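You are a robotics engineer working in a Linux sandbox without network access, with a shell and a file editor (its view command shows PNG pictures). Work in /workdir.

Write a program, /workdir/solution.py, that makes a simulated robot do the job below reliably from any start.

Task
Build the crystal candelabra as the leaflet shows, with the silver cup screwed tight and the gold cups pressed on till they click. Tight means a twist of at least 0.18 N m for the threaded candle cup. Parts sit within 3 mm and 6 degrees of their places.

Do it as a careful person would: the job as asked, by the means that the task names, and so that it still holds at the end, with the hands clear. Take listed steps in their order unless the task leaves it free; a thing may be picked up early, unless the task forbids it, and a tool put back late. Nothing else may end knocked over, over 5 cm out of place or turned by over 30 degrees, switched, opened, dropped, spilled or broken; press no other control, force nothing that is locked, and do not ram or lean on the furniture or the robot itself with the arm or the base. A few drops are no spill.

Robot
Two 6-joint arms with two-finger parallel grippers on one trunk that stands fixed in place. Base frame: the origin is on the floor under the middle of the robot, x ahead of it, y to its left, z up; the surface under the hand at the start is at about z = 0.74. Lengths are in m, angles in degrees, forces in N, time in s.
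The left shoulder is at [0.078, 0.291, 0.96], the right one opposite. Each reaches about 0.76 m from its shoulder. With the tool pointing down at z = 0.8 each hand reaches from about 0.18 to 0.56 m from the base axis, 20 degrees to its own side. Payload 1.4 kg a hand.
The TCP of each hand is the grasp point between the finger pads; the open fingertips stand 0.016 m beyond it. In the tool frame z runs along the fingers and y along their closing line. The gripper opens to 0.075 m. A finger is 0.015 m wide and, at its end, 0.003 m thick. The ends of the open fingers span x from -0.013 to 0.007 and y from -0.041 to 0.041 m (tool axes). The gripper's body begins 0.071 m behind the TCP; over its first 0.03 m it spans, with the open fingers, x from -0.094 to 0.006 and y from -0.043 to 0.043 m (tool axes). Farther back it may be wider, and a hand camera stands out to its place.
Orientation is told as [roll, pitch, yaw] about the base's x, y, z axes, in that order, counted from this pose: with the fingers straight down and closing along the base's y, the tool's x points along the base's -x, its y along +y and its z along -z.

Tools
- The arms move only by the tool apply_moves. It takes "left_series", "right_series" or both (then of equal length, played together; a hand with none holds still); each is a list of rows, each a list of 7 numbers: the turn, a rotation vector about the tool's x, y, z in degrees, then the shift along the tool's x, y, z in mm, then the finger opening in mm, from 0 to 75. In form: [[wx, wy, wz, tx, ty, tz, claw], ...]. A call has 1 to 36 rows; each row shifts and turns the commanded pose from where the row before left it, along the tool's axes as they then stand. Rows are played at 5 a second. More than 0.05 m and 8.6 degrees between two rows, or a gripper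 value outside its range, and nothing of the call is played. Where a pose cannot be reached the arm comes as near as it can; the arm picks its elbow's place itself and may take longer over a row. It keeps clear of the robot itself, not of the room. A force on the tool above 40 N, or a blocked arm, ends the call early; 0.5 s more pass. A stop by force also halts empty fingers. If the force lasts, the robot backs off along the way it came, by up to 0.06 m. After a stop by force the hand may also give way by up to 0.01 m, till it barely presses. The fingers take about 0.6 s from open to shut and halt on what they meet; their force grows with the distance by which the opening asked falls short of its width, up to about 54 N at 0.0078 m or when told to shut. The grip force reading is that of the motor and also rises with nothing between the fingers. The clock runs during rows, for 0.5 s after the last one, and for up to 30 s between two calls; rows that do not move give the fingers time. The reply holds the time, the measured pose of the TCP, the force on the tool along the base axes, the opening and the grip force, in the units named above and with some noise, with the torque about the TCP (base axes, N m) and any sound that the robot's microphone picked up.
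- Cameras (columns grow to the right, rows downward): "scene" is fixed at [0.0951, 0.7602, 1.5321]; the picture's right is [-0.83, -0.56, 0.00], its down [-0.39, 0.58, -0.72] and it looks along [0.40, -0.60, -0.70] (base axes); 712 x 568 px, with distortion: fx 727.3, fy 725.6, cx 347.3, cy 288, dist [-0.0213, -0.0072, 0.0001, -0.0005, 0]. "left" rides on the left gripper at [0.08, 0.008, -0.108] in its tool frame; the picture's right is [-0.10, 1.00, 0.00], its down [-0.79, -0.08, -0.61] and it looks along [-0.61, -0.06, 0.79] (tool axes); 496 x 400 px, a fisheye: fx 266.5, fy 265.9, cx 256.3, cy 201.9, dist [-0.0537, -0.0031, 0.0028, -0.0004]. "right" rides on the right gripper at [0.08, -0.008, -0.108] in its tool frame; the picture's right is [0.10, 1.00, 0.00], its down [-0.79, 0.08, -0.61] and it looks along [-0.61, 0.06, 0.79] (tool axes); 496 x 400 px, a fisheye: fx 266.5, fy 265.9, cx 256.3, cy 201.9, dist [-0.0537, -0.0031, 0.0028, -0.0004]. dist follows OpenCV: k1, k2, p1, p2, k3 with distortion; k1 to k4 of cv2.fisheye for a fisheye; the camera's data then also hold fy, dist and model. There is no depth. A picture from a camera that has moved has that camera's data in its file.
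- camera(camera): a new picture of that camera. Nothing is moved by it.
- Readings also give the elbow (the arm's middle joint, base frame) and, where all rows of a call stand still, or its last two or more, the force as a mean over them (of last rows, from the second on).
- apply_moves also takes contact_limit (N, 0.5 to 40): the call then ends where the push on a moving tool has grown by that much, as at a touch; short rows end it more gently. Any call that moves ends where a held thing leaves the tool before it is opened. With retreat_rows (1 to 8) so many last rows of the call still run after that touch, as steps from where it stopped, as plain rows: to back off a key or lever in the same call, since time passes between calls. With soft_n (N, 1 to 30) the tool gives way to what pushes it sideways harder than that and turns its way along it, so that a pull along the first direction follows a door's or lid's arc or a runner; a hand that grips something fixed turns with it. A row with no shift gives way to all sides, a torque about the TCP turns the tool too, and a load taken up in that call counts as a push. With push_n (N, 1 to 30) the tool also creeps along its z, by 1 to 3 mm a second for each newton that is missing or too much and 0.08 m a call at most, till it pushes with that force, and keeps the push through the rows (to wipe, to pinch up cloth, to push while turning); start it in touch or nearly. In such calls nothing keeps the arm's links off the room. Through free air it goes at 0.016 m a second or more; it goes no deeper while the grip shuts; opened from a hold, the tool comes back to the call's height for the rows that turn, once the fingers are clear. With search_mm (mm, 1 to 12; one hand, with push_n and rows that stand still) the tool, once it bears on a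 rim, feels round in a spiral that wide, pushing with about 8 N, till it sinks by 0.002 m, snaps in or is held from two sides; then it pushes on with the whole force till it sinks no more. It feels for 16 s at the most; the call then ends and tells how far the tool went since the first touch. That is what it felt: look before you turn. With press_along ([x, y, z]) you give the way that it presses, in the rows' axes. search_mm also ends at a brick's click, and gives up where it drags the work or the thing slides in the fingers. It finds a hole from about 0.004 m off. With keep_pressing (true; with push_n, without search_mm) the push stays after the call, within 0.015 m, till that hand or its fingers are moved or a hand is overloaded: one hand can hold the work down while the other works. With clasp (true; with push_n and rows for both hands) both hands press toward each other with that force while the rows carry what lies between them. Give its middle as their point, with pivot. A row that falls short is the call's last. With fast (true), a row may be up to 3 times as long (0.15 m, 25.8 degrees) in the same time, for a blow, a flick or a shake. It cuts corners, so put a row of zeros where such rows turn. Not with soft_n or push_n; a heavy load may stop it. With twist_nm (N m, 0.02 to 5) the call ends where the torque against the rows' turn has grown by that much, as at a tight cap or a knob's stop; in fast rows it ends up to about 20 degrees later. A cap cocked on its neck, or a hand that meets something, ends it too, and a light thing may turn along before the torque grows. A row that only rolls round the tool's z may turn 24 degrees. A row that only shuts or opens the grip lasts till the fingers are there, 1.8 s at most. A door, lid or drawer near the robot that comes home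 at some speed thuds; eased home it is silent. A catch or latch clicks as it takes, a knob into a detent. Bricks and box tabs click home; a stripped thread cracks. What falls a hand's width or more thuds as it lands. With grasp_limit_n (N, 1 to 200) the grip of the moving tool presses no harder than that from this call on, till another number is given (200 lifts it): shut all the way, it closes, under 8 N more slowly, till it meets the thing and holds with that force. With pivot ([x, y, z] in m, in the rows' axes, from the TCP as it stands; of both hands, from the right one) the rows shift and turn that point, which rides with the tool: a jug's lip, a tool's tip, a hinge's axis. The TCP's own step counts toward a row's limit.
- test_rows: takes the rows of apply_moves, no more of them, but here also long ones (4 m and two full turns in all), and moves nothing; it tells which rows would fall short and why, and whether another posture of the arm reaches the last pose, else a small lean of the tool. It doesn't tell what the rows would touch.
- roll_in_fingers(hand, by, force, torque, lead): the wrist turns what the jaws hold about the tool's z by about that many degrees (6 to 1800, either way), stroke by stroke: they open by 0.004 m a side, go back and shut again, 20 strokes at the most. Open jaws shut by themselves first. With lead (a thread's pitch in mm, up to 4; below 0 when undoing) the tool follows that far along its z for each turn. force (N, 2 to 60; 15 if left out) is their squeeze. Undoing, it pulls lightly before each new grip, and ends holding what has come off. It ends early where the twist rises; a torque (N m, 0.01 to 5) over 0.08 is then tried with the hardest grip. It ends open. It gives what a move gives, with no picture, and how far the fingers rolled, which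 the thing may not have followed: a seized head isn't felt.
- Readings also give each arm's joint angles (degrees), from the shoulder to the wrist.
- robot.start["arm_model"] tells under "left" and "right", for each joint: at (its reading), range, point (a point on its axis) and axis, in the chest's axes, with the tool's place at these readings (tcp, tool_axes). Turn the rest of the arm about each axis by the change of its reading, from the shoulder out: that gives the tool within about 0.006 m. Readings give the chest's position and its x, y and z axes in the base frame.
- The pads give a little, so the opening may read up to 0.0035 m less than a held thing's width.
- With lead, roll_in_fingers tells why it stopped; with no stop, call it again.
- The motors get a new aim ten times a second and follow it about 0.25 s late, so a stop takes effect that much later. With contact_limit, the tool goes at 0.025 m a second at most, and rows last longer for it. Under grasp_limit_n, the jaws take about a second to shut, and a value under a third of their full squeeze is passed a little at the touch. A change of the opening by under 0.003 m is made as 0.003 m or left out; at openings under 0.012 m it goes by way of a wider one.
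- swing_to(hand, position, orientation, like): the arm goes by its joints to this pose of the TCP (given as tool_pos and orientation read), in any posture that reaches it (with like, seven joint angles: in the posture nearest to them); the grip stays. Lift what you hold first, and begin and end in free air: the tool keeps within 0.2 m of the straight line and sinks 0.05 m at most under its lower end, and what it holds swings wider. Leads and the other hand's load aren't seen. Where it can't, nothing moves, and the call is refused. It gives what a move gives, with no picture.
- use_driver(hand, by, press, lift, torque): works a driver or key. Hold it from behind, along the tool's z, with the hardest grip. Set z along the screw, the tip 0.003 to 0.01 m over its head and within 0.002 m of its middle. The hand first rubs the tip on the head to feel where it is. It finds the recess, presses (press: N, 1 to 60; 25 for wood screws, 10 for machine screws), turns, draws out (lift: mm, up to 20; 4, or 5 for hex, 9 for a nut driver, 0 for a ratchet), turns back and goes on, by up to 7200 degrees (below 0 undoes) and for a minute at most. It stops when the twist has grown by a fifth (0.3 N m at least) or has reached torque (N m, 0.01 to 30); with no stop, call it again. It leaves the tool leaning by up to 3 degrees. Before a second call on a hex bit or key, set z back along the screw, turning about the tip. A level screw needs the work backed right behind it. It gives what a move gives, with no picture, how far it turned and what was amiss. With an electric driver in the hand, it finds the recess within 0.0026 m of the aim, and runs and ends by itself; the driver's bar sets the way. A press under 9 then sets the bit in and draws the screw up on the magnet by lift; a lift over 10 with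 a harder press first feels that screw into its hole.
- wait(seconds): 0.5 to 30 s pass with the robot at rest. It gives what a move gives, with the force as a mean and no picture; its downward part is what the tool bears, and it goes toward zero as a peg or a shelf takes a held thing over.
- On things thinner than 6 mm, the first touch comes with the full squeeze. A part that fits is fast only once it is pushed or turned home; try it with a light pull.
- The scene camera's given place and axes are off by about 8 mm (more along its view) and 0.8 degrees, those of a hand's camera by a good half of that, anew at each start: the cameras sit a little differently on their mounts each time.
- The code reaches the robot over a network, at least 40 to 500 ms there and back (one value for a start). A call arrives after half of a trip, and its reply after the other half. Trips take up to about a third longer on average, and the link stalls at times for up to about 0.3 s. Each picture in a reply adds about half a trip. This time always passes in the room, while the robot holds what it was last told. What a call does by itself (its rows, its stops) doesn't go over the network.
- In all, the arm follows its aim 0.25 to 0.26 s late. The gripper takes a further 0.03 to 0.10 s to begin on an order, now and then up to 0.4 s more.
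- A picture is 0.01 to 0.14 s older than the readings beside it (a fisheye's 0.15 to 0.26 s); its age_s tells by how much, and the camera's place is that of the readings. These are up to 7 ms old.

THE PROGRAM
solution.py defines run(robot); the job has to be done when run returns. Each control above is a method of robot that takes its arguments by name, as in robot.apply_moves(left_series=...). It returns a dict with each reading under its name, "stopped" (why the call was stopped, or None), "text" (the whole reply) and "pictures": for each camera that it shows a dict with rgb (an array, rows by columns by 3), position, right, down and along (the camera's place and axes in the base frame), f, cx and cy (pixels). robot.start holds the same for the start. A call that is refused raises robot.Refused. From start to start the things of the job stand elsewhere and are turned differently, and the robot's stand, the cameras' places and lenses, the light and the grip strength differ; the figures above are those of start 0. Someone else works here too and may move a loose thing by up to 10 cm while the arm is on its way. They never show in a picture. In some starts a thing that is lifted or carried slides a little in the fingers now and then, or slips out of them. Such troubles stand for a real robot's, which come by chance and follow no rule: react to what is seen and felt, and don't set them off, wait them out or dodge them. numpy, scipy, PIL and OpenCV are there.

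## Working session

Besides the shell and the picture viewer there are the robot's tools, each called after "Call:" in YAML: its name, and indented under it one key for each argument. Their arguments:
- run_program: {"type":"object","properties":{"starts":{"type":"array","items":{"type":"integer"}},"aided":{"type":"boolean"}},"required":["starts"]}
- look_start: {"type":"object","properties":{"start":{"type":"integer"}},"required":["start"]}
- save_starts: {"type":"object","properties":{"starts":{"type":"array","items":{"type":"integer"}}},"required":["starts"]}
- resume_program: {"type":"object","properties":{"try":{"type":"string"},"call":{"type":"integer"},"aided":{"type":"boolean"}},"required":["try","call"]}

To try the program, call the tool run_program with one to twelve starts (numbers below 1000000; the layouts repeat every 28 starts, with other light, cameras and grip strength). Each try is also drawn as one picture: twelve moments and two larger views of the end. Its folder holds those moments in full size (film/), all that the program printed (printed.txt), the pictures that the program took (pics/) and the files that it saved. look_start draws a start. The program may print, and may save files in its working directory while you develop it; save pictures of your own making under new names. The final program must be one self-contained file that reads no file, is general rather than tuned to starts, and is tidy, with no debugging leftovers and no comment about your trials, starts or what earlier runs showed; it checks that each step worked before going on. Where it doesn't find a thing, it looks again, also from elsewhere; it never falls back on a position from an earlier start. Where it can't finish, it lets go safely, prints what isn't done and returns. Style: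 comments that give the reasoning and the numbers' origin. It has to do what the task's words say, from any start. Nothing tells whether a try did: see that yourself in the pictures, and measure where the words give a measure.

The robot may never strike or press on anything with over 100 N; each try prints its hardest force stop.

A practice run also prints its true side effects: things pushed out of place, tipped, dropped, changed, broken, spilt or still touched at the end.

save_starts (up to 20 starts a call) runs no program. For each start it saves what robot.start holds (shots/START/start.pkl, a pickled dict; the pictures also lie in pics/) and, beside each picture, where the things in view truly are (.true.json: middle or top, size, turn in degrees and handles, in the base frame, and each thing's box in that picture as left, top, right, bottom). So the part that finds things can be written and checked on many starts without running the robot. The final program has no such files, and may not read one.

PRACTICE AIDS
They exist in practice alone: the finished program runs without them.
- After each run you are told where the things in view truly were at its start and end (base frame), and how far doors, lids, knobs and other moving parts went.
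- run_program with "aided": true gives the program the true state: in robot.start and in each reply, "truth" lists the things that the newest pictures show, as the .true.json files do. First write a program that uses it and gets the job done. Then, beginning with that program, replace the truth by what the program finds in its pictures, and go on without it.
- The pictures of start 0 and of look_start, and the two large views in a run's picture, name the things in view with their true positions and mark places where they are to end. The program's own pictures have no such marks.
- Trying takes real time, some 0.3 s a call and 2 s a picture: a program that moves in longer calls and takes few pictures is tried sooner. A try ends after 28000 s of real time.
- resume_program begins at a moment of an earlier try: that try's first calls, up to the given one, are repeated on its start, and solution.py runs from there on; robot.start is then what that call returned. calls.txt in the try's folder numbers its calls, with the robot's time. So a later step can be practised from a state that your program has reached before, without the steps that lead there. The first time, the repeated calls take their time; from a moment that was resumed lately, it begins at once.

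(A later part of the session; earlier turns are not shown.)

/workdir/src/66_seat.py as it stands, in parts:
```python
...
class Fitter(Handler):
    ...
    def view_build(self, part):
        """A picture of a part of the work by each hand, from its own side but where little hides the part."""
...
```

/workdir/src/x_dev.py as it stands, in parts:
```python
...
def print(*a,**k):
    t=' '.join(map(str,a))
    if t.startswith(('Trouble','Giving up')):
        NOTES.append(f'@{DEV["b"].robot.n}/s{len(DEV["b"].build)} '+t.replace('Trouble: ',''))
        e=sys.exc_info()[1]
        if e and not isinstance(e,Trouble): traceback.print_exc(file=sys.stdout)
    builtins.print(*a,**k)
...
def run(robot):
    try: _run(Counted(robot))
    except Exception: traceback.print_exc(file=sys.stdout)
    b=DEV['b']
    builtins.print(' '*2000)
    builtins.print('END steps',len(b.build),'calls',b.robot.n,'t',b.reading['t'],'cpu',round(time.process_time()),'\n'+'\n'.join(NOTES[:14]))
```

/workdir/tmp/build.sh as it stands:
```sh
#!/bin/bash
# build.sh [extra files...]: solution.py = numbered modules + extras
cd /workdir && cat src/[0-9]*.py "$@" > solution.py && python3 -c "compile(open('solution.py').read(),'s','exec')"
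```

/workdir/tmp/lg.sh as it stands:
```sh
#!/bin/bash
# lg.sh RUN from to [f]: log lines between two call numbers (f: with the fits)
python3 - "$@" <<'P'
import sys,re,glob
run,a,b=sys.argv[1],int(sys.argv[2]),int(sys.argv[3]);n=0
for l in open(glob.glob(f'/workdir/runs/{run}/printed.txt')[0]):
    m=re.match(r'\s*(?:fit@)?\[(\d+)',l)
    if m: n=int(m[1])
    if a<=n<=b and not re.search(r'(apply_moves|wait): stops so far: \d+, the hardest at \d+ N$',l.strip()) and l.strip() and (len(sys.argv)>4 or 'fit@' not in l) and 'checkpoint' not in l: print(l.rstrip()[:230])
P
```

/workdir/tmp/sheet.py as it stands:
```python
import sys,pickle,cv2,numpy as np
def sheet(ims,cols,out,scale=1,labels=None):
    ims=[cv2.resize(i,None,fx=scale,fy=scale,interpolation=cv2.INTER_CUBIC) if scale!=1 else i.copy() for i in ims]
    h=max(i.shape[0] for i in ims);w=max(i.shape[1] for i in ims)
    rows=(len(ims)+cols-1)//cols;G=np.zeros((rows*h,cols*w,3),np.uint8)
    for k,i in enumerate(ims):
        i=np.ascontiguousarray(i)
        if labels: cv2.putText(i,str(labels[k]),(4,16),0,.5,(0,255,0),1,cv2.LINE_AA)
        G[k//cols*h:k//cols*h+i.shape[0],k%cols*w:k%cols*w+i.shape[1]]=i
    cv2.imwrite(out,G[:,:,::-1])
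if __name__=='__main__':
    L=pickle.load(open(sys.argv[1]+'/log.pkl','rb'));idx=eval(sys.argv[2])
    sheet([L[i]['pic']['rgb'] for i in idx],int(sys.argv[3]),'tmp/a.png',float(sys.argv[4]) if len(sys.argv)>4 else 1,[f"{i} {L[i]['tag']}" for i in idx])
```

Call:
resume_program:
  try: "053_start47"
  call: 462

```text
start 47: the program ran to its end; ended at 1654 s after 535 calls; force stops 0; side effects: none; picture: runs/056_start47/film.png
truly, at the start (base frame, m): candelabra foot middle [0.41, -0.06, 0.825], turned -90.0 degrees; large crystal ball middle [0.382, 0.181, 0.757], turned 9.0 degrees; spacer ring middle [0.366, -0.195, 0.747], turned 158.0 degrees; large crystal ball middle [0.628, 0.235, 0.757], turned 98.0 degrees; cross arm middle [0.24, 0.07, 0.761], turned 85.0 degrees; small crystal ball middle [0.408, 0.409, 0.755], turned 55.0 degrees; drip dish middle [0.274, -0.136, 0.746], turned 73.0 degrees; drip dish middle [0.246, -0.46, 0.746], turned -124.0 degrees; drip dish middle [0.26, -0.338, 0.746], turned 160.0 degrees; taper candle middle [0.362, -0.269, 0.798], turned -88.0 degrees; taper candle middle [0.365, -0.331, 0.798], turned -88.0 degrees; taper candle middle [0.367, -0.393, 0.798], turned -88.0 degrees; crystal drop middle [0.323, 0.303, 0.746], turned -75.0 degrees; crystal drop middle [0.399, 0.097, 0.746], turned -4.0 degrees; crystal drop middle [0.493, 0.339, 0.746], turned -114.0 degrees; threaded candle cup middle [0.518, -0.2, 0.754], turned 140.0 degrees
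truly, at the end (base frame, m): candelabra foot middle [0.357, 0.047, 0.825], turned -60.0 degrees; large crystal ball middle [0.357, 0.047, 0.783], turned -11.0 degrees; spacer ring middle [0.357, 0.048, 0.807], turned 176.0 degrees; large crystal ball middle [0.357, 0.048, 0.831], turned 100.0 degrees; cross arm middle [0.357, 0.047, 0.869], turned 88.0 degrees; small crystal ball middle [0.357, 0.047, 0.879], turned -5.0 degrees; drip dish middle [0.357, 0.047, 0.9], turned 93.0 degrees; drip dish middle [0.36, 0.166, 0.882], turned 24.0 degrees; drip dish middle [0.353, -0.073, 0.882], turned -90.0 degrees; taper candle middle [0.358, 0.047, 0.971], turned -40.0 degrees; taper candle middle [0.36, 0.167, 0.947], turned -29.0 degrees; taper candle middle [0.353, -0.074, 0.947], turned -31.0 degrees; crystal drop middle [0.355, -0.013, 0.841], turned -36.0 degrees; crystal drop middle [0.297, 0.048, 0.841], turned 175.0 degrees; crystal drop middle [0.417, 0.045, 0.841], turned 21.0 degrees; crystal drop middle [0.359, 0.108, 0.841], turned -37.0 degrees
; gold cup s=0.46 n=388 d=[0.06 0.38 0.55] r=[0. 0. 0.]
[993] locate candle 0.47 [ 0.12 -0.21 -1.44] 0.0
   fit@[987, 988] foot s=0.42 n=2479 d=[0.26 0.21 0.26] r=[0. 0. 0.]; cross arm s=0.42 n=3887 d=[-0.4  -0.16  0.14] r=[ 0.15 -0.12 -0.16]
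   fit@[987, 988] candle s=0.61 n=276 d=[-0.43 -0.29 -0.74] r=[ 0.52 -0.36  0.  ]; gold cup s=0.49 n=393 d=[-0.07 -0.04  0.02] r=[0. 0. 0.]
[993] locate candle 0.61 [-0.02  0.23 -0.75] 0.8
The candelabra is built.
                                                                                                                                                                                                                                                                                                                                                                                                                                                                                                                                                                                                                                                                                                                                                                                                                                                                                                                                                                                                                                                                                                                                                                                                                                                                                                                                                                                                                                                                                                                                                                                                                                                                                                                                                                                                                                                                                                                                                                                                                                                                                
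END steps 19 calls 997 t 1654.0 cpu 132
```

```bash
cd /workdir; tmp/lg.sh 056_start47 462 560 | grep -v "lower\|line_up\|lined\|entered" | cut -c1-170; tmp/lg.sh 056_start47 975 999 f | grep -v "foot s=\|lower"| cut -c1-170; cd tmp; rm -f a.png; python3 - <<'E'
import glob,cv2
from sheet import sheet
F=sorted(glob.glob('/workdir/runs/056_start47/pics/*.png'))[-4:]
print(F);sheet([cv2.imread(f)[::-1,::-1,::-1].copy() for f in F],2,'/workdir/tmp/a.png')
E
```

```text
[462] DRAWBLOCK [490.37 207.42 740.  ] [-41.95   2.09   0.  ]
[471] LOOKNEAR [0.46 0.21 0.77] []
[480] still lost []
[480] drawn True [463.98 207.82 740.  ] [0.02 1.   0.  ]
[480] TAKE drop at [0.53 0.16] left cost 1.4 pitch None z24 spot [ 1.71 11.57] lean 6 lift 1.5
[490] closed True 7.7 lag [-1.71  0.12 -1.81]
[491] SETDOWN drop
[495] set down [0.53 0.41 0.79]
[495] LOOKNEAR [0.52 0.42 0.75] ['drop']
[504] regain drop [0.51 0.42 0.75] [-0.8   0.59  0.1 ] 0.37
[504] still lost []
[504] TAKE drop at [0.51 0.42] left cost 2.2 pitch -42 z52 spot [ 3.  11.5] lean 43 lift 0.0
[513] closed True 14.6 lag [-0.96  0.33 -1.82]
[537] locate drop 0.57 [-0.48 -0.63 -0.2 ] 0.9
##### 9 small ball
[537] TAKE small ball at [0.41 0.41] left cost 0.2 pitch 30 z15 spot [0. 6.] lean 30 lift 0.0
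[549] closed True 33.9 lag [-1.11  0.89 -0.64]
   fit@[976, 977] candle s=0.53 n=443 d=[ 0.13  0.42 -0.83] r=[-1.3   1.43  0.03]
[977] entered candle 0.46
   fit@[982, 983] candle s=0.44 n=594 d=[-0.46  0.26 -0.77] r=[0.02 0.03 0.  ]; gold cup s=0.44 n=503 d=[0.07 0.52 0.23] r=[0. 0. 0.]
[983] locate candle 0.44 [-0.56 -0.24 -1.  ] 0.1
[983] INSPECT
   fit@[987, 988] drop s=0.47 n=242 d=[ 0.28 -0.2  -0.32] r=[0.38 0.21 0.  ]; cross arm s=0.62 n=69 d=[-0.18 -0.01  0.  ] r=[0. 0. 0.]
[988] locate drop 0.47 [ 0.35  0.02 -0.32] 0.6
   fit@[987, 988] drop s=0.41 n=248 d=[ 0.06  0.6  -0.21] r=[-0.11  0.54  0.  ]; cross arm s=0.61 n=91 d=[ 0.05 -0.07 -0.01] r=[0. 0. 0.]
[988] locate drop 0.41 [-0.29  0.61 -0.2 ] 0.4
   fit@[987, 988] drop s=0.48 n=190 d=[-0.61  0.02 -0.52] r=[-0.28  0.07  0.  ]; cross arm s=0.75 n=86 d=[ 0.09 -0.05 -0.09] r=[0. 0. 0.]
[988] locate drop 0.48 [-0.74 -0.09 -0.43] 0.2
   fit@[987, 988] drop s=0.39 n=303 d=[-0.39 -0.41 -0.38] r=[ 0.35 -0.37  0.  ]; cross arm s=0.75 n=113 d=[-0.08 -0.01  0.09] r=[0. 0. 0.]
[988] locate drop 0.39 [-0.11 -0.21 -0.47] 0.7
   fit@[987, 988] candle s=0.65 n=463 d=[ 0.43  0.21 -1.81] r=[-0.29 -0.04  0.  ]; silver cup s=0.36 n=465 d=[ 0.08 -0.    0.41] r=[0. 0. 0.]
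[988] locate candle 0.65 [ 0.39 -0.05 -2.23] 0.3
   fit@[987, 988] candle s=0.42 n=8 d=[ 0.05 -0.03  0.  ] r=[-0.05 -0.08  0.  ]; gold cup s=0.40 n=109 d=[ 0.03  0.39 -0.05] r=[0. 0. 0.]
[988] locate candle 0.04 [ 0.09 -0.46  0.05] 0.2
   fit@[992, 993] candle s=0.47 n=432 d=[ 0.46  0.19 -0.88] r=[-0.01  0.3   0.  ]; gold cup s=0.46 n=388 d=[0.06 0.38 0.55] r=[0. 0. 0.]
[993] locate candle 0.47 [ 0.12 -0.21 -1.44] 0.0
   fit@[987, 988] candle s=0.61 n=276 d=[-0.43 -0.29 -0.74] r=[ 0.52 -0.36  0.  ]; gold cup s=0.49 n=393 d=[-0.07 -0.04  0.02] r=[0. 0. 0.]
[993] locate candle 0.61 [-0.02  0.23 -0.75] 0.8
The candelabra is built.
END steps 19 calls 997 t 1654.0 cpu 132
['/workdir/runs/056_start47/pics/984_right.png', '/workdir/runs/056_start47/pics/991_right.png', '/workdir/runs/056_start47/pics/996_right.png', '/workdir/runs/056_start47/pics/997_left.png']
```

View /workdir/tmp/a.png

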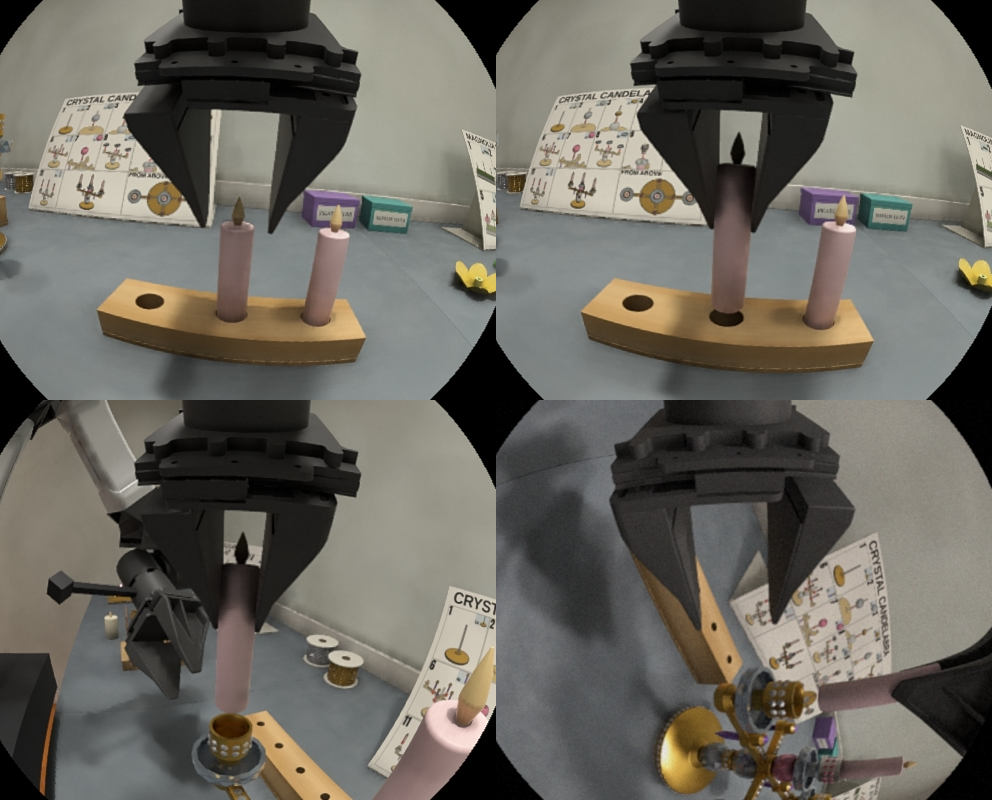

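```bash
cd /workdir; : > tmp/CK
tmp/build.sh src/x_dev.py; sed -i "s/builtins.print(' '\*2000)/builtins.print('.'+' '*2000)/" src/x_dev.py; tmp/build.sh src/x_dev.py; du -sh runs; df -h /workdir | tail -1
```

```text
13G	runs
/dev/vda        252G   15G   67G  19% /
```

Call:
run_program:
  starts: [48,49,50,51,52,53,54,55]

```text
start 48: the program ran to its end; ended at 1542 s after 974 calls; force stops 0; side effects: none; picture: runs/057_start48/film.png
truly, at the start (base frame, m): candelabra foot middle [0.459, -0.054, 0.825], turned -90.0 degrees; large crystal ball middle [0.439, 0.404, 0.757], turned 76.0 degrees; spacer ring middle [0.56, 0.112, 0.747], turned 57.0 degrees; large crystal ball middle [0.48, 0.098, 0.757], turned -29.0 degrees; cross arm middle [0.307, 0.277, 0.761], turned -82.0 degrees; small crystal ball middle [0.445, 0.331, 0.755], turned -60.0 degrees; drip dish middle [0.525, -0.178, 0.746], turned 93.0 degrees; drip dish middle [0.272, -0.018, 0.746], turned 101.0 degrees; drip dish middle [0.565, -0.381, 0.746], turned -1.0 degrees; taper candle middle [0.453, -0.323, 0.798], turned -95.0 degrees; taper candle middle [0.448, -0.385, 0.798], turned -95.0 degrees; taper candle middle [0.443, -0.446, 0.798], turned -95.0 degrees; crystal drop middle [0.447, 0.185, 0.746], turned 22.0 degrees; crystal drop middle [0.492, 0.223, 0.746], turned 0.0 degrees; crystal drop middle [0.596, -0.027, 0.746], turned 147.0 degrees; crystal drop middle [0.597, -0.093, 0.746], turned -55.0 degrees
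truly, at the end (base frame, m): candelabra foot middle [0.367, 0.062, 0.825], turned -57.0 degrees; large crystal ball middle [0.368, 0.062, 0.783], turned 11.0 degrees; spacer ring middle [0.367, 0.063, 0.807], turned 46.0 degrees; large crystal ball middle [0.367, 0.063, 0.831], turned -49.0 degrees; cross arm middle [0.367, 0.063, 0.869], turned -91.0 degrees; small crystal ball middle [0.367, 0.062, 0.879], turned -101.0 degrees; drip dish middle [0.367, 0.062, 0.9], turned 124.0 degrees; drip dish middle [0.368, 0.183, 0.882], turned 75.0 degrees; drip dish middle [0.365, -0.057, 0.882], turned 87.0 degrees; taper candle middle [0.368, 0.062, 0.971], turned -40.0 degrees; taper candle middle [0.368, 0.183, 0.947], turned -30.0 degrees; taper candle middle [0.365, -0.057, 0.947], turned -38.0 degrees; crystal drop middle [0.367, 0.124, 0.841], turned 113.0 degrees; crystal drop middle [0.366, 0.004, 0.841], turned -162.0 degrees; crystal drop middle [0.307, 0.064, 0.841], turned -178.0 degrees; crystal drop middle [0.426, 0.062, 0.841], turned -145.0 degrees
ld cup s=0.37 n=367 d=[0.54 0.05 0.6 ] r=[0. 0. 0.]
[970] locate candle 0.53 [-1.01  0.11 -1.08] 0.3
   fit@[969, 970] foot s=0.35 n=1789 d=[-0.1  -0.51 -0.18] r=[0. 0. 0.]; cross arm s=0.39 n=4261 d=[-0.64  0.36 -0.41] r=[ 0.08 -0.26  0.01]
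   fit@[969, 970] candle s=0.64 n=393 d=[-0.5  -0.6  -0.37] r=[ 0.15 -0.2   0.  ]; gold cup s=0.34 n=343 d=[ 0.03 -0.48  0.12] r=[0. 0. 0.]
[970] locate candle 0.64 [-0.34  0.02 -0.49] 0.5
The candelabra is built.
.                                                                                                                                                                                                                                                                                                                                                                                                                                                                                                                                                                                                                                                                                                                                                                                                                                                                                                                                                                                                                                                                                                                                                                                                                                                                                                                                                                                                                                                                                                                                                                                                                                                                                                                                                                                                                                                                                                                                                                                                                                                                                
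END steps 19 calls 974 t 1541.5 cpu 206

start 49: the program ran to its end; ended at 1612 s after 1105 calls; force stops 0; side effects: none; picture: runs/057_start49/film.png
truly, at the start (base frame, m): candelabra foot middle [0.431, -0.042, 0.825], turned 172.0 degrees; large crystal ball middle [0.421, 0.154, 0.757], turned -105.0 degrees; spacer ring middle [0.344, 0.079, 0.747], turned 10.0 degrees; large crystal ball middle [0.531, 0.452, 0.757], turned 29.0 degrees; cross arm middle [0.292, 0.246, 0.761], turned -91.0 degrees; small crystal ball middle [0.63, 0.216, 0.755], turned 106.0 degrees; drip dish middle [0.424, -0.406, 0.746], turned -89.0 degrees; drip dish middle [0.229, 0.049, 0.746], turned 74.0 degrees; drip dish middle [0.237, -0.094, 0.746], turned 96.0 degrees; taper candle middle [0.583, -0.204, 0.798], turned -114.0 degrees; taper candle middle [0.558, -0.261, 0.798], turned -114.0 degrees; taper candle middle [0.533, -0.317, 0.798], turned -114.0 degrees; crystal drop middle [0.709, 0.329, 0.746], turned 79.0 degrees; crystal drop middle [0.424, 0.266, 0.746], turned -50.0 degrees; crystal drop middle [0.579, 0.029, 0.746], turned -78.0 degrees; crystal drop middle [0.454, 0.345, 0.746], turned 165.0 degrees
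truly, at the end (base frame, m): candelabra foot middle [0.392, -0.105, 0.825], turned 179.0 degrees; large crystal ball middle [0.391, -0.106, 0.831], turned -141.0 degrees; spacer ring middle [0.392, -0.106, 0.807], turned -10.0 degrees; large crystal ball middle [0.392, -0.105, 0.783], turned -44.0 degrees; cross arm middle [0.391, -0.106, 0.869], turned -93.0 degrees; small crystal ball middle [0.392, -0.105, 0.879], turned 62.0 degrees; drip dish middle [0.392, -0.105, 0.9], turned -48.0 degrees; drip dish middle [0.386, -0.226, 0.882], turned 133.0 degrees; drip dish middle [0.397, 0.015, 0.882], turned 152.0 degrees; taper candle middle [0.386, -0.226, 0.947], turned -131.0 degrees; taper candle middle [0.397, 0.014, 0.947], turned -81.0 degrees; taper candle middle [0.391, -0.106, 0.971], turned -80.0 degrees; crystal drop middle [0.332, -0.102, 0.841], turned 11.0 degrees; crystal drop middle [0.394, -0.046, 0.841], turned 42.0 degrees; crystal drop middle [0.389, -0.166, 0.841], turned 160.0 degrees; crystal drop middle [0.451, -0.108, 0.841], turned 43.0 degrees

   fit@[1095, 1096] foot s=0.42 n=1825 d=[ 0.87  0.26 -0.63] r=[0. 0. 0.]; cross arm s=0.38 n=4041 d=[ 0.41 -0.17 -0.72] r=[ 0.04 -0.13 -0.01]
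   fit@[1095, 1096] candle s=0.57 n=379 d=[-0.28 -0.19 -1.4 ] r=[0.17 0.01 0.  ]; gold cup s=0.42 n=316 d=[ 0.24  0.25 -0.09] r=[0. 0. 0.]
[1101] locate candle 0.57 [-0.52 -0.28 -1.31] 0.2
The candelabra is built.
.                                                                                                                                                                                                                                                                                                                                                                                                                                                                                                                                                                                                                                                                                                                                                                                                                                                                                                                                                                                                                                                                                                                                                                                                                                                                                                                                                                                                                                                                                                                                                                                                                                                                                                                                                                                                                                                                                                                                                                                                                                                                                
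END steps 19 calls 1105 t 1611.5 cpu 229 
@414/s6 the fingers shut to 0.0 mm on the drop.
@647/s11 the drip dish is no longer where it was.

start 50: the program ran to its end; ended at 1700 s after 1064 calls; force stops 0; side effects: none; picture: runs/057_start50/film.png
truly, at the start (base frame, m): candelabra foot middle [0.509, 0.005, 0.825], turned -1.0 degrees; large crystal ball middle [0.744, 0.321, 0.757], turned 138.0 degrees; spacer ring middle [0.606, -0.081, 0.747], turned -91.0 degrees; large crystal ball middle [0.488, 0.481, 0.757], turned -171.0 degrees; cross arm middle [0.366, 0.267, 0.761], turned -82.0 degrees; small crystal ball middle [0.498, 0.17, 0.755], turned 175.0 degrees; drip dish middle [0.293, 0.027, 0.746], turned -95.0 degrees; drip dish middle [0.328, -0.393, 0.746], turned 78.0 degrees; drip dish middle [0.369, -0.195, 0.746], turned 96.0 degrees; taper candle middle [0.534, -0.276, 0.798], turned -79.0 degrees; taper candle middle [0.546, -0.337, 0.798], turned -79.0 degrees; taper candle middle [0.558, -0.397, 0.798], turned -79.0 degrees; crystal drop middle [0.665, 0.301, 0.746], turned 1.0 degrees; crystal drop middle [0.573, 0.456, 0.746], turned 92.0 degrees; crystal drop middle [0.395, -0.002, 0.746], turned 41.0 degrees; crystal drop middle [0.681, 0.196, 0.746], turned 20.0 degrees
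truly, at the end (base frame, m): candelabra foot middle [0.32, -0.008, 0.825], turned 30.0 degrees; large crystal ball middle [0.321, -0.008, 0.831], turned 115.0 degrees; spacer ring middle [0.32, -0.007, 0.807], turned -56.0 degrees; large crystal ball middle [0.32, -0.008, 0.783], turned 118.0 degrees; cross arm middle [0.32, -0.007, 0.869], turned -94.0 degrees; small crystal ball middle [0.321, -0.008, 0.879], turned 143.0 degrees; drip dish middle [0.32, -0.008, 0.9], turned -116.0 degrees; drip dish middle [0.329, 0.113, 0.882], turned 177.0 degrees; drip dish middle [0.311, -0.126, 0.882], turned 135.0 degrees; taper candle middle [0.321, -0.008, 0.971], turned -40.0 degrees; taper candle middle [0.329, 0.112, 0.947], turned -19.0 degrees; taper candle middle [0.311, -0.127, 0.947], turned -40.0 degrees; crystal drop middle [0.259, -0.002, 0.841], turned 139.0 degrees; crystal drop middle [0.325, 0.052, 0.841], turned -40.0 degrees; crystal drop middle [0.379, -0.012, 0.841], turned 22.0 degrees; crystal drop middle [0.316, -0.066, 0.841], turned 32.0 degrees
] 0.5
   [1055] displaced right [-2.88  1.1  -0.58]
   fit@[1054, 1055] foot s=0.40 n=2239 d=[ 0.65 -0.56 -0.14] r=[0. 0. 0.]; cross arm s=0.40 n=3701 d=[-0.05  0.17 -0.16] r=[ 0.12 -0.04 -0.01]
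   fit@[1054, 1055] candle s=0.66 n=367 d=[-0.43 -0.82 -1.53] r=[-0.06 -0.05  0.  ]; gold cup s=0.40 n=395 d=[-0.07 -0.1   0.21] r=[0. 0. 0.]
[1060] locate candle 0.66 [-0.31 -0.78 -1.74] 0.1
The candelabra is built.
.                                                                                                                                                                                                                                                                                                                                                                                                                                                                                                                                                                                                                                                                                                                                                                                                                                                                                                                                                                                                                                                                                                                                                                                                                                                                                                                                                                                                                                                                                                                                                                                                                                                                                                                                                                                                                                                                                                                                                                                                                                                                                
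END steps 19 calls 1064 t 1699.7 cpu 242 
@300/s3 the left hand is held back by 9 mm.

start 51: the program ran to its end; ended at 1502 s after 970 calls; force stops 0; side effects: none; picture: runs/057_start51/film.png
truly, at the start (base frame, m): candelabra foot middle [0.466, -0.021, 0.825], turned -80.0 degrees; large crystal ball middle [0.586, 0.516, 0.757], turned -139.0 degrees; spacer ring middle [0.245, 0.083, 0.747], turned -13.0 degrees; large crystal ball middle [0.509, 0.136, 0.757], turned 125.0 degrees; cross arm middle [0.313, 0.347, 0.761], turned 84.0 degrees; small crystal ball middle [0.444, 0.276, 0.755], turned -107.0 degrees; drip dish middle [0.326, -0.144, 0.746], turned 32.0 degrees; drip dish middle [0.342, -0.302, 0.746], turned -6.0 degrees; drip dish middle [0.295, -0.399, 0.746], turned 156.0 degrees; taper candle middle [0.515, -0.178, 0.798], turned -90.0 degrees; taper candle middle [0.515, -0.24, 0.798], turned -90.0 degrees; taper candle middle [0.515, -0.302, 0.798], turned -90.0 degrees; crystal drop middle [0.643, 0.396, 0.746], turned 88.0 degrees; crystal drop middle [0.663, 0.335, 0.746], turned 135.0 degrees; crystal drop middle [0.671, 0.268, 0.746], turned 45.0 degrees; crystal drop middle [0.339, 0.049, 0.746], turned 50.0 degrees
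truly, at the end (base frame, m): candelabra foot middle [0.312, -0.01, 0.825], turned -53.0 degrees; large crystal ball middle [0.312, -0.01, 0.831], turned 151.0 degrees; spacer ring middle [0.312, -0.009, 0.807], turned -32.0 degrees; large crystal ball middle [0.312, -0.01, 0.783], turned 93.0 degrees; cross arm middle [0.311, -0.009, 0.869], turned 89.0 degrees; small crystal ball middle [0.312, -0.01, 0.879], turned -158.0 degrees; drip dish middle [0.308, -0.129, 0.882], turned 61.0 degrees; drip dish middle [0.311, -0.01, 0.9], turned 43.0 degrees; drip dish middle [0.314, 0.111, 0.882], turned -95.0 degrees; taper candle middle [0.309, -0.129, 0.947], turned -71.0 degrees; taper candle middle [0.314, 0.111, 0.947], turned -30.0 degrees; taper candle middle [0.312, -0.01, 0.971], turned -40.0 degrees; crystal drop middle [0.312, 0.05, 0.841], turned -72.0 degrees; crystal drop middle [0.251, -0.008, 0.841], turned -14.0 degrees; crystal drop middle [0.309, -0.069, 0.841], turned 44.0 degrees; crystal drop middle [0.371, -0.01, 0.841], turned -155.0 degrees
ld cup s=0.51 n=339 d=[-0.16  0.01  0.23] r=[0. 0. 0.]
[967] locate candle 0.58 [ 0.4   0.23 -0.52] 0.9
   fit@[960, 961] foot s=0.47 n=1978 d=[ 0.34 -0.69 -0.81] r=[0. 0. 0.]; cross arm s=0.40 n=3768 d=[-0.17 -0.22 -0.86] r=[ 0.33 -0.19  0.16]
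   fit@[960, 961] candle s=0.49 n=380 d=[-0.38  0.34 -1.08] r=[ 0.14 -1.21  0.  ]; gold cup s=0.41 n=374 d=[0.02 0.12 0.3 ] r=[0. 0. 0.]
[967] locate candle 0.49 [ 0.72  0.35 -1.37] 1.5
The candelabra is built.
.                                                                                                                                                                                                                                                                                                                                                                                                                                                                                                                                                                                                                                                                                                                                                                                                                                                                                                                                                                                                                                                                                                                                                                                                                                                                                                                                                                                                                                                                                                                                                                                                                                                                                                                                                                                                                                                                                                                                                                                                                                                                                
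END steps 19 calls 970 t 1502.2 cpu 212

start 52: the program ran to its end; ended at 1444 s after 1006 calls; force stops 0; side effects: none; picture: runs/057_start52/film.png
truly, at the start (base frame, m): candelabra foot middle [0.559, -0.079, 0.825], turned 44.0 degrees; large crystal ball middle [0.379, 0.374, 0.757], turned -125.0 degrees; spacer ring middle [0.404, -0.124, 0.747], turned 24.0 degrees; large crystal ball middle [0.589, 0.063, 0.757], turned -1.0 degrees; cross arm middle [0.356, 0.157, 0.761], turned -88.0 degrees; small crystal ball middle [0.479, 0.195, 0.755], turned -160.0 degrees; drip dish middle [0.328, -0.219, 0.746], turned -124.0 degrees; drip dish middle [0.541, -0.222, 0.746], turned -3.0 degrees; drip dish middle [0.308, -0.4, 0.746], turned 41.0 degrees; taper candle middle [0.465, -0.322, 0.798], turned -115.0 degrees; taper candle middle [0.439, -0.378, 0.798], turned -115.0 degrees; taper candle middle [0.413, -0.434, 0.798], turned -115.0 degrees; crystal drop middle [0.487, 0.262, 0.746], turned 95.0 degrees; crystal drop middle [0.518, 0.345, 0.746], turned -96.0 degrees; crystal drop middle [0.496, 0.117, 0.746], turned -146.0 degrees; crystal drop middle [0.637, 0.101, 0.746], turned 173.0 degrees
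truly, at the end (base frame, m): candelabra foot middle [0.309, -0.127, 0.825], turned 49.0 degrees; large crystal ball middle [0.309, -0.127, 0.783], turned 149.0 degrees; spacer ring middle [0.308, -0.127, 0.807], turned 18.0 degrees; large crystal ball middle [0.308, -0.127, 0.831], turned -78.0 degrees; cross arm middle [0.308, -0.128, 0.869], turned -95.0 degrees; small crystal ball middle [0.309, -0.127, 0.879], turned 150.0 degrees; drip dish middle [0.32, -0.008, 0.882], turned -61.0 degrees; drip dish middle [0.309, -0.127, 0.9], turned 8.0 degrees; drip dish middle [0.298, -0.247, 0.882], turned 83.0 degrees; taper candle middle [0.297, -0.248, 0.947], turned -100.0 degrees; taper candle middle [0.319, -0.008, 0.947], turned -50.0 degrees; taper candle middle [0.309, -0.127, 0.971], turned -60.0 degrees; crystal drop middle [0.303, -0.188, 0.841], turned -66.0 degrees; crystal drop middle [0.369, -0.133, 0.841], turned -23.0 degrees; crystal drop middle [0.314, -0.067, 0.841], turned 119.0 degrees; crystal drop middle [0.248, -0.123, 0.841], turned -35.0 degrees
.41 n=121 d=[-0.11 -0.26 -0.01] r=[0. 0. 0.]
[1002] locate candle 0.71 [-1.12 -0.16  0.04] 0.7
   fit@[1001, 1002] foot s=0.44 n=2354 d=[ 0.45  0.39 -0.02] r=[0. 0. 0.]; cross arm s=0.43 n=3980 d=[ 0.24 -0.2   0.03] r=[ 0.12 -0.04  0.02]
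   fit@[1001, 1002] candle s=0.63 n=489 d=[-0.42 -0.42 -0.61] r=[-0.23  0.4   0.  ]; gold cup s=0.40 n=427 d=[-0.22  0.11  0.19] r=[0. 0. 0.]
[1002] locate candle 0.63 [-0.57 -0.75 -0.8 ] 0.4
The candelabra is built.
.                                                                                                                                                                                                                                                                                                                                                                                                                                                                                                                                                                                                                                                                                                                                                                                                                                                                                                                                                                                                                                                                                                                                                                                                                                                                                                                                                                                                                                                                                                                                                                                                                                                                                                                                                                                                                                                                                                                                                                                                                                                                                
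END steps 19 calls 1006 t 1444.4 cpu 215

start 53: the program ran to its end; ended at 1893 s after 1090 calls; force stops 0; side effects: none; picture: runs/057_start53/film.png
truly, at the start (base frame, m): candelabra foot middle [0.521, -0.138, 0.825], turned 70.0 degrees; large crystal ball middle [0.518, -0.001, 0.757], turned -113.0 degrees; spacer ring middle [0.485, 0.137, 0.747], turned 64.0 degrees; large crystal ball middle [0.403, 0.075, 0.757], turned 70.0 degrees; cross arm middle [0.397, 0.318, 0.761], turned -96.0 degrees; small crystal ball middle [0.626, 0.218, 0.755], turned 146.0 degrees; drip dish middle [0.37, -0.266, 0.746], turned 121.0 degrees; drip dish middle [0.271, -0.022, 0.746], turned -71.0 degrees; drip dish middle [0.362, -0.507, 0.746], turned 121.0 degrees; taper candle middle [0.592, -0.309, 0.798], turned -111.0 degrees; taper candle middle [0.57, -0.367, 0.798], turned -111.0 degrees; taper candle middle [0.547, -0.424, 0.798], turned -111.0 degrees; crystal drop middle [0.576, 0.39, 0.746], turned -122.0 degrees; crystal drop middle [0.728, 0.228, 0.746], turned 179.0 degrees; crystal drop middle [0.395, -0.134, 0.746], turned -154.0 degrees; threaded candle cup middle [0.322, -0.136, 0.754], turned 84.0 degrees
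truly, at the end (base frame, m): candelabra foot middle [0.382, 0.087, 0.825], turned 101.0 degrees; large crystal ball middle [0.383, 0.087, 0.831], turned -83.0 degrees; spacer ring middle [0.382, 0.087, 0.807], turned 53.0 degrees; large crystal ball middle [0.382, 0.087, 0.783], turned 60.0 degrees; cross arm middle [0.382, 0.088, 0.869], turned -92.0 degrees; small crystal ball middle [0.382, 0.087, 0.879], turned 116.0 degrees; drip dish middle [0.383, 0.087, 0.9], turned 159.0 degrees; drip dish middle [0.386, 0.208, 0.882], turned -34.0 degrees; drip dish middle [0.378, -0.032, 0.882], turned -169.0 degrees; taper candle middle [0.379, -0.032, 0.947], turned -66.0 degrees; taper candle middle [0.387, 0.207, 0.947], turned -40.0 degrees; taper candle middle [0.383, 0.087, 0.971], turned -39.0 degrees; crystal drop middle [0.38, 0.029, 0.841], turned 75.0 degrees; crystal drop middle [0.442, 0.086, 0.841], turned 151.0 degrees; crystal drop middle [0.322, 0.09, 0.841], turned -176.0 degrees; crystal drop middle [0.385, 0.147, 0.841], turned -103.0 degrees
 -0.11] r=[0. 0. 0.]; cross arm s=0.43 n=4381 d=[-0.18  0.2  -0.19] r=[ 0.26 -0.05 -0.06]
   fit@[1085, 1086] candle s=0.75 n=295 d=[-0.32 -0.57 -0.84] r=[ 0.31 -0.43  0.  ]; gold cup s=0.42 n=321 d=[0.02 0.23 0.11] r=[0. 0. 0.]
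[1086] locate candle 0.75 [ 0.06 -0.51 -0.95] 0.7
The candelabra is built.
.                                                                                                                                                                                                                                                                                                                                                                                                                                                                                                                                                                                                                                                                                                                                                                                                                                                                                                                                                                                                                                                                                                                                                                                                                                                                                                                                                                                                                                                                                                                                                                                                                                                                                                                                                                                                                                                                                                                                                                                                                                                                                
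END steps 19 calls 1090 t 1893.0 cpu 231 
@190/s1 the large ball slipped out of the right hand.
@288/s3 the large ball is no longer where it was.
@501/s7 the fingers shut to 0.0 mm on the drop.

start 54: the program ran to its end; ended at 1540 s after 917 calls; force stops 0; side effects: none; picture: runs/057_start54/film.png
truly, at the start (base frame, m): candelabra foot middle [0.414, -0.031, 0.825], turned -137.0 degrees; large crystal ball middle [0.529, 0.428, 0.757], turned -95.0 degrees; spacer ring middle [0.212, 0.12, 0.747], turned -17.0 degrees; large crystal ball middle [0.57, 0.024, 0.757], turned -26.0 degrees; cross arm middle [0.325, 0.225, 0.761], turned -90.0 degrees; small crystal ball middle [0.434, 0.306, 0.755], turned -94.0 degrees; drip dish middle [0.293, -0.418, 0.746], turned -70.0 degrees; drip dish middle [0.357, -0.215, 0.746], turned -92.0 degrees; drip dish middle [0.268, -0.102, 0.746], turned 15.0 degrees; taper candle middle [0.53, -0.273, 0.798], turned -57.0 degrees; taper candle middle [0.563, -0.325, 0.798], turned -57.0 degrees; taper candle middle [0.597, -0.377, 0.798], turned -57.0 degrees; crystal drop middle [0.678, 0.392, 0.746], turned -130.0 degrees; crystal drop middle [0.506, 0.096, 0.746], turned -132.0 degrees; crystal drop middle [0.438, 0.15, 0.746], turned -38.0 degrees; crystal drop middle [0.593, 0.312, 0.746], turned -164.0 degrees
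truly, at the end (base frame, m): candelabra foot middle [0.309, 0.009, 0.825], turned -115.0 degrees; large crystal ball middle [0.31, 0.008, 0.831], turned -144.0 degrees; spacer ring middle [0.31, 0.009, 0.807], turned -128.0 degrees; large crystal ball middle [0.31, 0.009, 0.783], turned -47.0 degrees; cross arm middle [0.309, 0.009, 0.869], turned -92.0 degrees; small crystal ball middle [0.309, 0.008, 0.879], turned -144.0 degrees; drip dish middle [0.313, 0.129, 0.882], turned 41.0 degrees; drip dish middle [0.31, 0.009, 0.9], turned -62.0 degrees; drip dish middle [0.305, -0.111, 0.882], turned 54.0 degrees; taper candle middle [0.31, 0.009, 0.971], turned -10.0 degrees; taper candle middle [0.313, 0.129, 0.947], turned 11.0 degrees; taper candle middle [0.305, -0.111, 0.947], turned -10.0 degrees; crystal drop middle [0.308, -0.05, 0.841], turned 105.0 degrees; crystal drop middle [0.31, 0.07, 0.841], turned -52.0 degrees; crystal drop middle [0.369, 0.007, 0.841], turned 3.0 degrees; crystal drop middle [0.249, 0.01, 0.841], turned 117.0 degrees
ld cup s=0.46 n=456 d=[-0.06  0.38  0.47] r=[0. 0. 0.]
[913] locate candle 0.44 [ 0.44  0.82 -0.42] 0.7
   fit@[907, 908] foot s=0.44 n=2369 d=[ 0.34 -0.06  0.37] r=[0. 0. 0.]; cross arm s=0.44 n=3567 d=[-0.09  0.29  0.11] r=[0.17 0.02 0.01]
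   fit@[907, 908] candle s=0.76 n=239 d=[-0.6  -0.33 -1.54] r=[ 0.1  -0.37  0.  ]; gold cup s=0.41 n=252 d=[-0.12 -0.23  0.11] r=[0. 0. 0.]
[913] locate candle 0.76 [-0.14 -0.01 -1.65] 0.4
The candelabra is built.
.                                                                                                                                                                                                                                                                                                                                                                                                                                                                                                                                                                                                                                                                                                                                                                                                                                                                                                                                                                                                                                                                                                                                                                                                                                                                                                                                                                                                                                                                                                                                                                                                                                                                                                                                                                                                                                                                                                                                                                                                                                                                                
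END steps 19 calls 917 t 1539.8 cpu 203

start 55: the program ran to its end; ended at 1469 s after 998 calls; force stops 0; side effects: none; picture: runs/057_start55/film.png
truly, at the start (base frame, m): candelabra foot middle [0.561, 0.029, 0.825], turned 140.0 degrees; large crystal ball middle [0.703, 0.424, 0.757], turned 23.0 degrees; spacer ring middle [0.648, 0.526, 0.747], turned 76.0 degrees; large crystal ball middle [0.39, 0.155, 0.757], turned -161.0 degrees; cross arm middle [0.345, 0.332, 0.761], turned -89.0 degrees; small crystal ball middle [0.469, 0.202, 0.755], turned -2.0 degrees; drip dish middle [0.291, 0.016, 0.746], turned -88.0 degrees; drip dish middle [0.408, -0.058, 0.746], turned 103.0 degrees; drip dish middle [0.456, -0.173, 0.746], turned 15.0 degrees; taper candle middle [0.575, -0.139, 0.798], turned -69.0 degrees; taper candle middle [0.597, -0.197, 0.798], turned -69.0 degrees; taper candle middle [0.619, -0.255, 0.798], turned -69.0 degrees; crystal drop middle [0.423, 0.08, 0.746], turned -61.0 degrees; crystal drop middle [0.496, 0.393, 0.746], turned 5.0 degrees; crystal drop middle [0.476, 0.499, 0.746], turned 117.0 degrees; crystal drop middle [0.453, 0.284, 0.746], turned 173.0 degrees
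truly, at the end (base frame, m): candelabra foot middle [0.367, 0.053, 0.825], turned 158.0 degrees; large crystal ball middle [0.368, 0.052, 0.831], turned 14.0 degrees; spacer ring middle [0.367, 0.053, 0.807], turned 17.0 degrees; large crystal ball middle [0.368, 0.053, 0.783], turned -164.0 degrees; cross arm middle [0.367, 0.053, 0.869], turned -90.0 degrees; small crystal ball middle [0.368, 0.052, 0.879], turned -23.0 degrees; drip dish middle [0.367, 0.052, 0.9], turned -90.0 degrees; drip dish middle [0.368, -0.067, 0.882], turned 103.0 degrees; drip dish middle [0.366, 0.173, 0.882], turned 54.0 degrees; taper candle middle [0.367, 0.052, 0.971], turned -41.0 degrees; taper candle middle [0.366, 0.172, 0.947], turned -19.0 degrees; taper candle middle [0.367, -0.068, 0.947], turned -41.0 degrees; crystal drop middle [0.307, 0.052, 0.841], turned 23.0 degrees; crystal drop middle [0.426, 0.053, 0.841], turned 51.0 degrees; crystal drop middle [0.367, -0.008, 0.841], turned 80.0 degrees; crystal drop middle [0.367, 0.112, 0.841], turned 47.0 degrees
=[ 0.25 -0.09 -0.14] r=[0. 0. 0.]; cross arm s=0.43 n=4437 d=[-0.36 -0.06 -0.08] r=[ 0.04 -0.33  0.  ]
   fit@[993, 994] candle s=0.74 n=314 d=[-0.65 -1.   -1.97] r=[ 0.29 -0.17  0.  ]; gold cup s=0.44 n=240 d=[-0.06 -0.03  0.26] r=[0. 0. 0.]
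[994] locate candle 0.74 [-0.43 -0.7  -2.22] 0.6
The candelabra is built.
.                                                                                                                                                                                                                                                                                                                                                                                                                                                                                                                                                                                                                                                                                                                                                                                                                                                                                                                                                                                                                                                                                                                                                                                                                                                                                                                                                                                                                                                                                                                                                                                                                                                                                                                                                                                                                                                                                                                                                                                                                                                                                
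END steps 19 calls 998 t 1468.5 cpu 223 
@123/s0 the drip dish is no longer where it was.
@145/s0 the drop slipped out of the left hand.
@311/s3 the left hand is held back by 6 mm.
```

```bash
cd /workdir
tmp/lg.sh 057_start50 285 335 f| cut -c1-190; echo; tmp/lg.sh 057_start55 296 335 f | cut -c1-190; grep -h "DRAWBLOCK\|drawn\|GIVENWAY\|leant\|NOTSEATED" runs/057*/printed.txt; grep -H "pitch None\|closed False" runs/057*/printed.txt | cut -c6-170
```

```text
   fit@[288, 289] foot s=0.56 n=1272 d=[ 0.38  0.14 -0.43] r=[0. 0. 0.]
   fit@[288, 289] spacer ring s=0.61 n=324 d=[-0.53  0.15  0.24] r=[-0.08 -0.66  0.  ]; foot s=0.58 n=185 d=[-0.34 -0.04 -0.55] r=[0. 0. 0.]
[289] locate spacer ring 0.61 [-0.11  0.18  0.79] 0.7
##### 3 large ball
[289] TAKE large ball at [0.74 0.32] left cost 2.5 pitch 54 z17 spot [ 3.  11.5] lean 54 lift 0.0
   fit@[292] candle block s=0.78 n=8 d=[-0.16  0.    0.  ] r=[ 0.    0.   -0.43]
   fit@[292] large ball s=0.37 n=217 d=[ 1.49 -0.09  0.  ] r=[0. 0. 0.]
   fit@[295] candle block s=0.00 n=0 d=[0. 0. 0.] r=[0. 0. 0.]
   fit@[295] large ball s=0.27 n=221 d=[ 1.04 -0.34  0.  ] r=[0. 0. 0.]
Trouble: the left hand is held back by 9 mm.
[300] RECOVER 1
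[302] TAKE large ball at [0.75 0.32] left cost 5.6 pitch 54 z17 spot [ 3.  11.5] lean 54 lift 0.0
   fit@[305] candle block s=0.62 n=20 d=[ 0.59 -0.02  0.  ] r=[0.  0.  1.6]
   fit@[305] large ball s=0.30 n=216 d=[ 4.12 -0.22  0.  ] r=[0. 0. 0.]
   fit@[308] candle block s=0.00 n=0 d=[0. 0. 0.] r=[0. 0. 0.]
   fit@[308] large ball s=0.18 n=223 d=[-3.46 -0.82  0.  ] r=[0. 0. 0.]
[311] closed True 41.0 lag [-1.05 -0.62 -2.71]
   fit@[314] large ball s=0.67 n=145 d=[-0.63  0.56  0.24] r=[-0.55 -0.88  0.01]
[317] line_up left [-0.  0.  0.]
   fit@[319, 320] foot s=0.53 n=1175 d=[ 0.12  0.49 -0.88] r=[0. 0. 0.]
   fit@[319, 320, 320] large ball s=0.38 n=525 d=[0.02 0.14 0.07] r=[-0.47 -0.17  0.  ]
   fit@[319, 320, 320] large ball s=0.39 n=528 d=[0.02 0.15 0.11] r=[-0.35 -0.03  0.  ]
   fit@[319, 320, 320] large ball s=0.39 n=524 d=[ 0.11  0.04 -0.12] r=[-0.55  0.06  0.  ]
   fit@[319, 320, 320] large ball s=0.38 n=522 d=[-0.88  1.18  0.13] r=[ 0.33  0.74 -0.  ]
   fit@[319, 320, 320] large ball s=0.39 n=528 d=[ 0.39 -0.42 -0.04] r=[-0.46 -0.22 -0.  ]
   fit@[319, 320] large ball s=0.44 n=336 d=[ 0.28  0.26 -0.25] r=[-0.15  0.18 -0.01]; foot s=0.48 n=247 d=[-0.53 -0.37  0.38] r=[0. 0. 0.]
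   fit@[323, 324] large ball s=0.48 n=328 d=[-0.29 -0.02  0.41] r=[-0.15 -0.21  0.01]; foot s=0.49 n=253 d=[-0.   -0.26  0.03] r=[0. 0. 0.]
[324] lined [0.01 0.41 7.65] tilt 0.5
[325] lower 10.7 short -0.2 lag [ 1.29 -0.98 -2.94] z 165.6
[326] lower 4.8 short 0.0 lag [ 1.09 -1.2  -2.99] z 160.8
   fit@[328, 329] large ball s=0.47 n=309 d=[ 0.08 -0.17  0.21] r=[-0.7  -0.57  0.  ]
[329] entered large ball 0.48
[330] lower 40.0 short 1.5 lag [-0.23 -0.62 -4.36] z 122.1
[331] lower 40.0 short -0.5 lag [ 0.03  0.09 -3.89] z 81.6
[332] lower 6.9 short -0.4 lag [ 0.49  0.48 -3.52] z 74.3

   fit@[299, 300] foot s=0.52 n=1652 d=[ 0.63  0.19 -0.9 ] r=[0. 0. 0.]
   fit@[299, 300] spacer ring s=0.55 n=343 d=[-0.7  -0.05  0.54] r=[0.11 0.28 0.  ]; foot s=0.60 n=196 d=[-0.19 -0.27 -0.39] r=[0. 0. 0.]
[300] locate spacer ring 0.55 [-0.55  0.23  0.93] 0.3
##### 3 large ball
[300] TAKE large ball at [0.7  0.42] left cost 1.3 pitch 48 z17 spot [0. 6.] lean 48 lift 0.0
   fit@[303] candle block s=0.47 n=275 d=[1.56 0.33 0.  ] r=[ 0.    0.   -0.43]
   fit@[303] large ball s=0.34 n=227 d=[ 3.71 -0.52  0.  ] r=[0. 0. 0.]
   fit@[306] candle block s=0.33 n=173 d=[0.94 0.27 0.  ] r=[ 0.    0.   -0.16]
   fit@[306] large ball s=0.32 n=239 d=[-0.28 -0.96  0.  ] r=[0. 0. 0.]
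Trouble: the left hand is held back by 6 mm.
[311] RECOVER 1
[313] TAKE large ball at [0.7  0.42] left cost 2.2 pitch 54 z17 spot [ 3.  11.5] lean 54 lift 0.0
   fit@[316] candle block s=0.41 n=270 d=[3.33 0.23 0.  ] r=[ 0.    0.   -0.31]
   fit@[316] large ball s=0.30 n=246 d=[-0.08  1.94  0.  ] r=[0. 0. 0.]
   fit@[319] candle block s=0.28 n=170 d=[1.97 0.23 0.  ] r=[0.   0.   1.53]
   fit@[319] large ball s=0.39 n=258 d=[-2.96  1.47  0.  ] r=[0. 0. 0.]
[322] closed True 41.1 lag [-1.79 -0.83 -3.51]
   fit@[325] large ball s=0.73 n=172 d=[ 0.51 -0.08 -0.15] r=[0.04 0.26 0.01]
[327] line_up left [-0.  0.  0.]
   fit@[329, 330] foot s=0.48 n=1181 d=[-0.27  0.56 -1.3 ] r=[0. 0. 0.]
   fit@[329, 330, 330] large ball s=0.46 n=599 d=[-0.33  0.63 -0.15] r=[-1.17 -0.82  0.04]
   fit@[329, 330, 330] large ball s=0.47 n=597 d=[-0.26  0.56 -0.35] r=[-0.97 -0.68  0.04]
   fit@[329, 330, 330] large ball s=0.45 n=598 d=[-0.37  0.26 -0.3 ] r=[-1.43 -0.65  0.01]
   fit@[329, 330, 330] large ball s=0.45 n=599 d=[-0.24  0.58 -0.37] r=[-0.94 -0.45  0.04]
   fit@[329, 330] large ball s=0.48 n=383 d=[-0.2   0.48 -0.19] r=[-0.09 -0.06  0.01]; foot s=0.54 n=241 d=[-0.35 -0.19  0.34] r=[0. 0. 0.]
   fit@[333, 334] large ball s=0.53 n=380 d=[-0.37 -0.05  0.32] r=[-0.54 -0.27 -0.03]; foot s=0.54 n=248 d=[0.03 0.34 0.04] r=[0. 0. 0.]
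[334] lined [0.45 0.02 7.57] tilt 1.0
[335] lower 10.6 short 0.6 lag [-1.05 -0.66 -2.53] z 166.4
[216] GIVENWAY large ball 0.46
[518] DRAWBLOCK [589.15 268.41 740.  ] [-42.     0.03   0.  ]
[539] drawn True [575.16 268.64 740.  ] [-0.01  1.    0.  ]
[451] DRAWBLOCK [604.56 221.41 740.  ] [-42.     0.02   0.  ]
[469] drawn True [591.1  222.04 740.  ] [-0.  1.  0.]
[364] GIVENWAY cross arm 0.46
[387] DRAWBLOCK [552.19 273.27 740.  ] [-42.     0.01   0.  ]
[407] drawn True [527.32 274.42 740.  ] [-0.04  1.    0.  ]
057_start49/printed.txt:[414] closed False 0.0 lag [-0.13 -0.57  0.64]
057_start49/printed.txt:[508] TAKE drop at [0.71 0.34] left cost 1.2 pitch None z53 spot [ 1.1  10.98] lean 49 lift 0.7
057_start50/printed.txt:[456] TAKE drop at [0.68 0.2 ] left cost 2.7 pitch None z33 spot [ 2.41 11.91] lean 38 lift 0.9
057_start50/printed.txt:[539] TAKE drop at [0.67 0.3 ] left cost 2.2 pitch None z34 spot [ 1.39 12.21] lean 20 lift 3.6
057_start51/printed.txt:[396] TAKE drop at [0.68 0.27] left cost 1.6 pitch None z52 spot [ 2.13 11.35] lean 50 lift 1.6
057_start51/printed.txt:[458] TAKE drop at [0.67 0.33] left cost 2.3 pitch None z23 spot [ 1.96 13.17] lean 31 lift 0.9
057_start52/printed.txt:[469] TAKE drop at [0.65 0.1 ] left cost 2.8 pitch None z29 spot [ 3.09 12.24] lean 40 lift 1.7
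057_start53/printed.txt:[487] TAKE drop at [0.74 0.23] left cost 3.4 pitch None z37 spot [ 4.11 13.11] lean 53 lift 6.0
057_start53/printed.txt:[501] closed False 0.0 lag [-8.24  1.7  -8.93]
057_start53/printed.txt:[515] TAKE drop at [0.56 0.32] left cost 2.3 pitch None z52 spot [0.82 9.91] lean 11 lift 0.1
057_start53/printed.txt:[570] TAKE drop at [0.75 0.24] left cost 2.3 pitch None z52 spot [ 2.47 11.32] lean 51 lift 2.6
057_start54/printed.txt:[407] TAKE drop at [0.61 0.32] left cost 1.2 pitch None z29 spot [ 2.86 11.94] lean 13 lift 2.1
```

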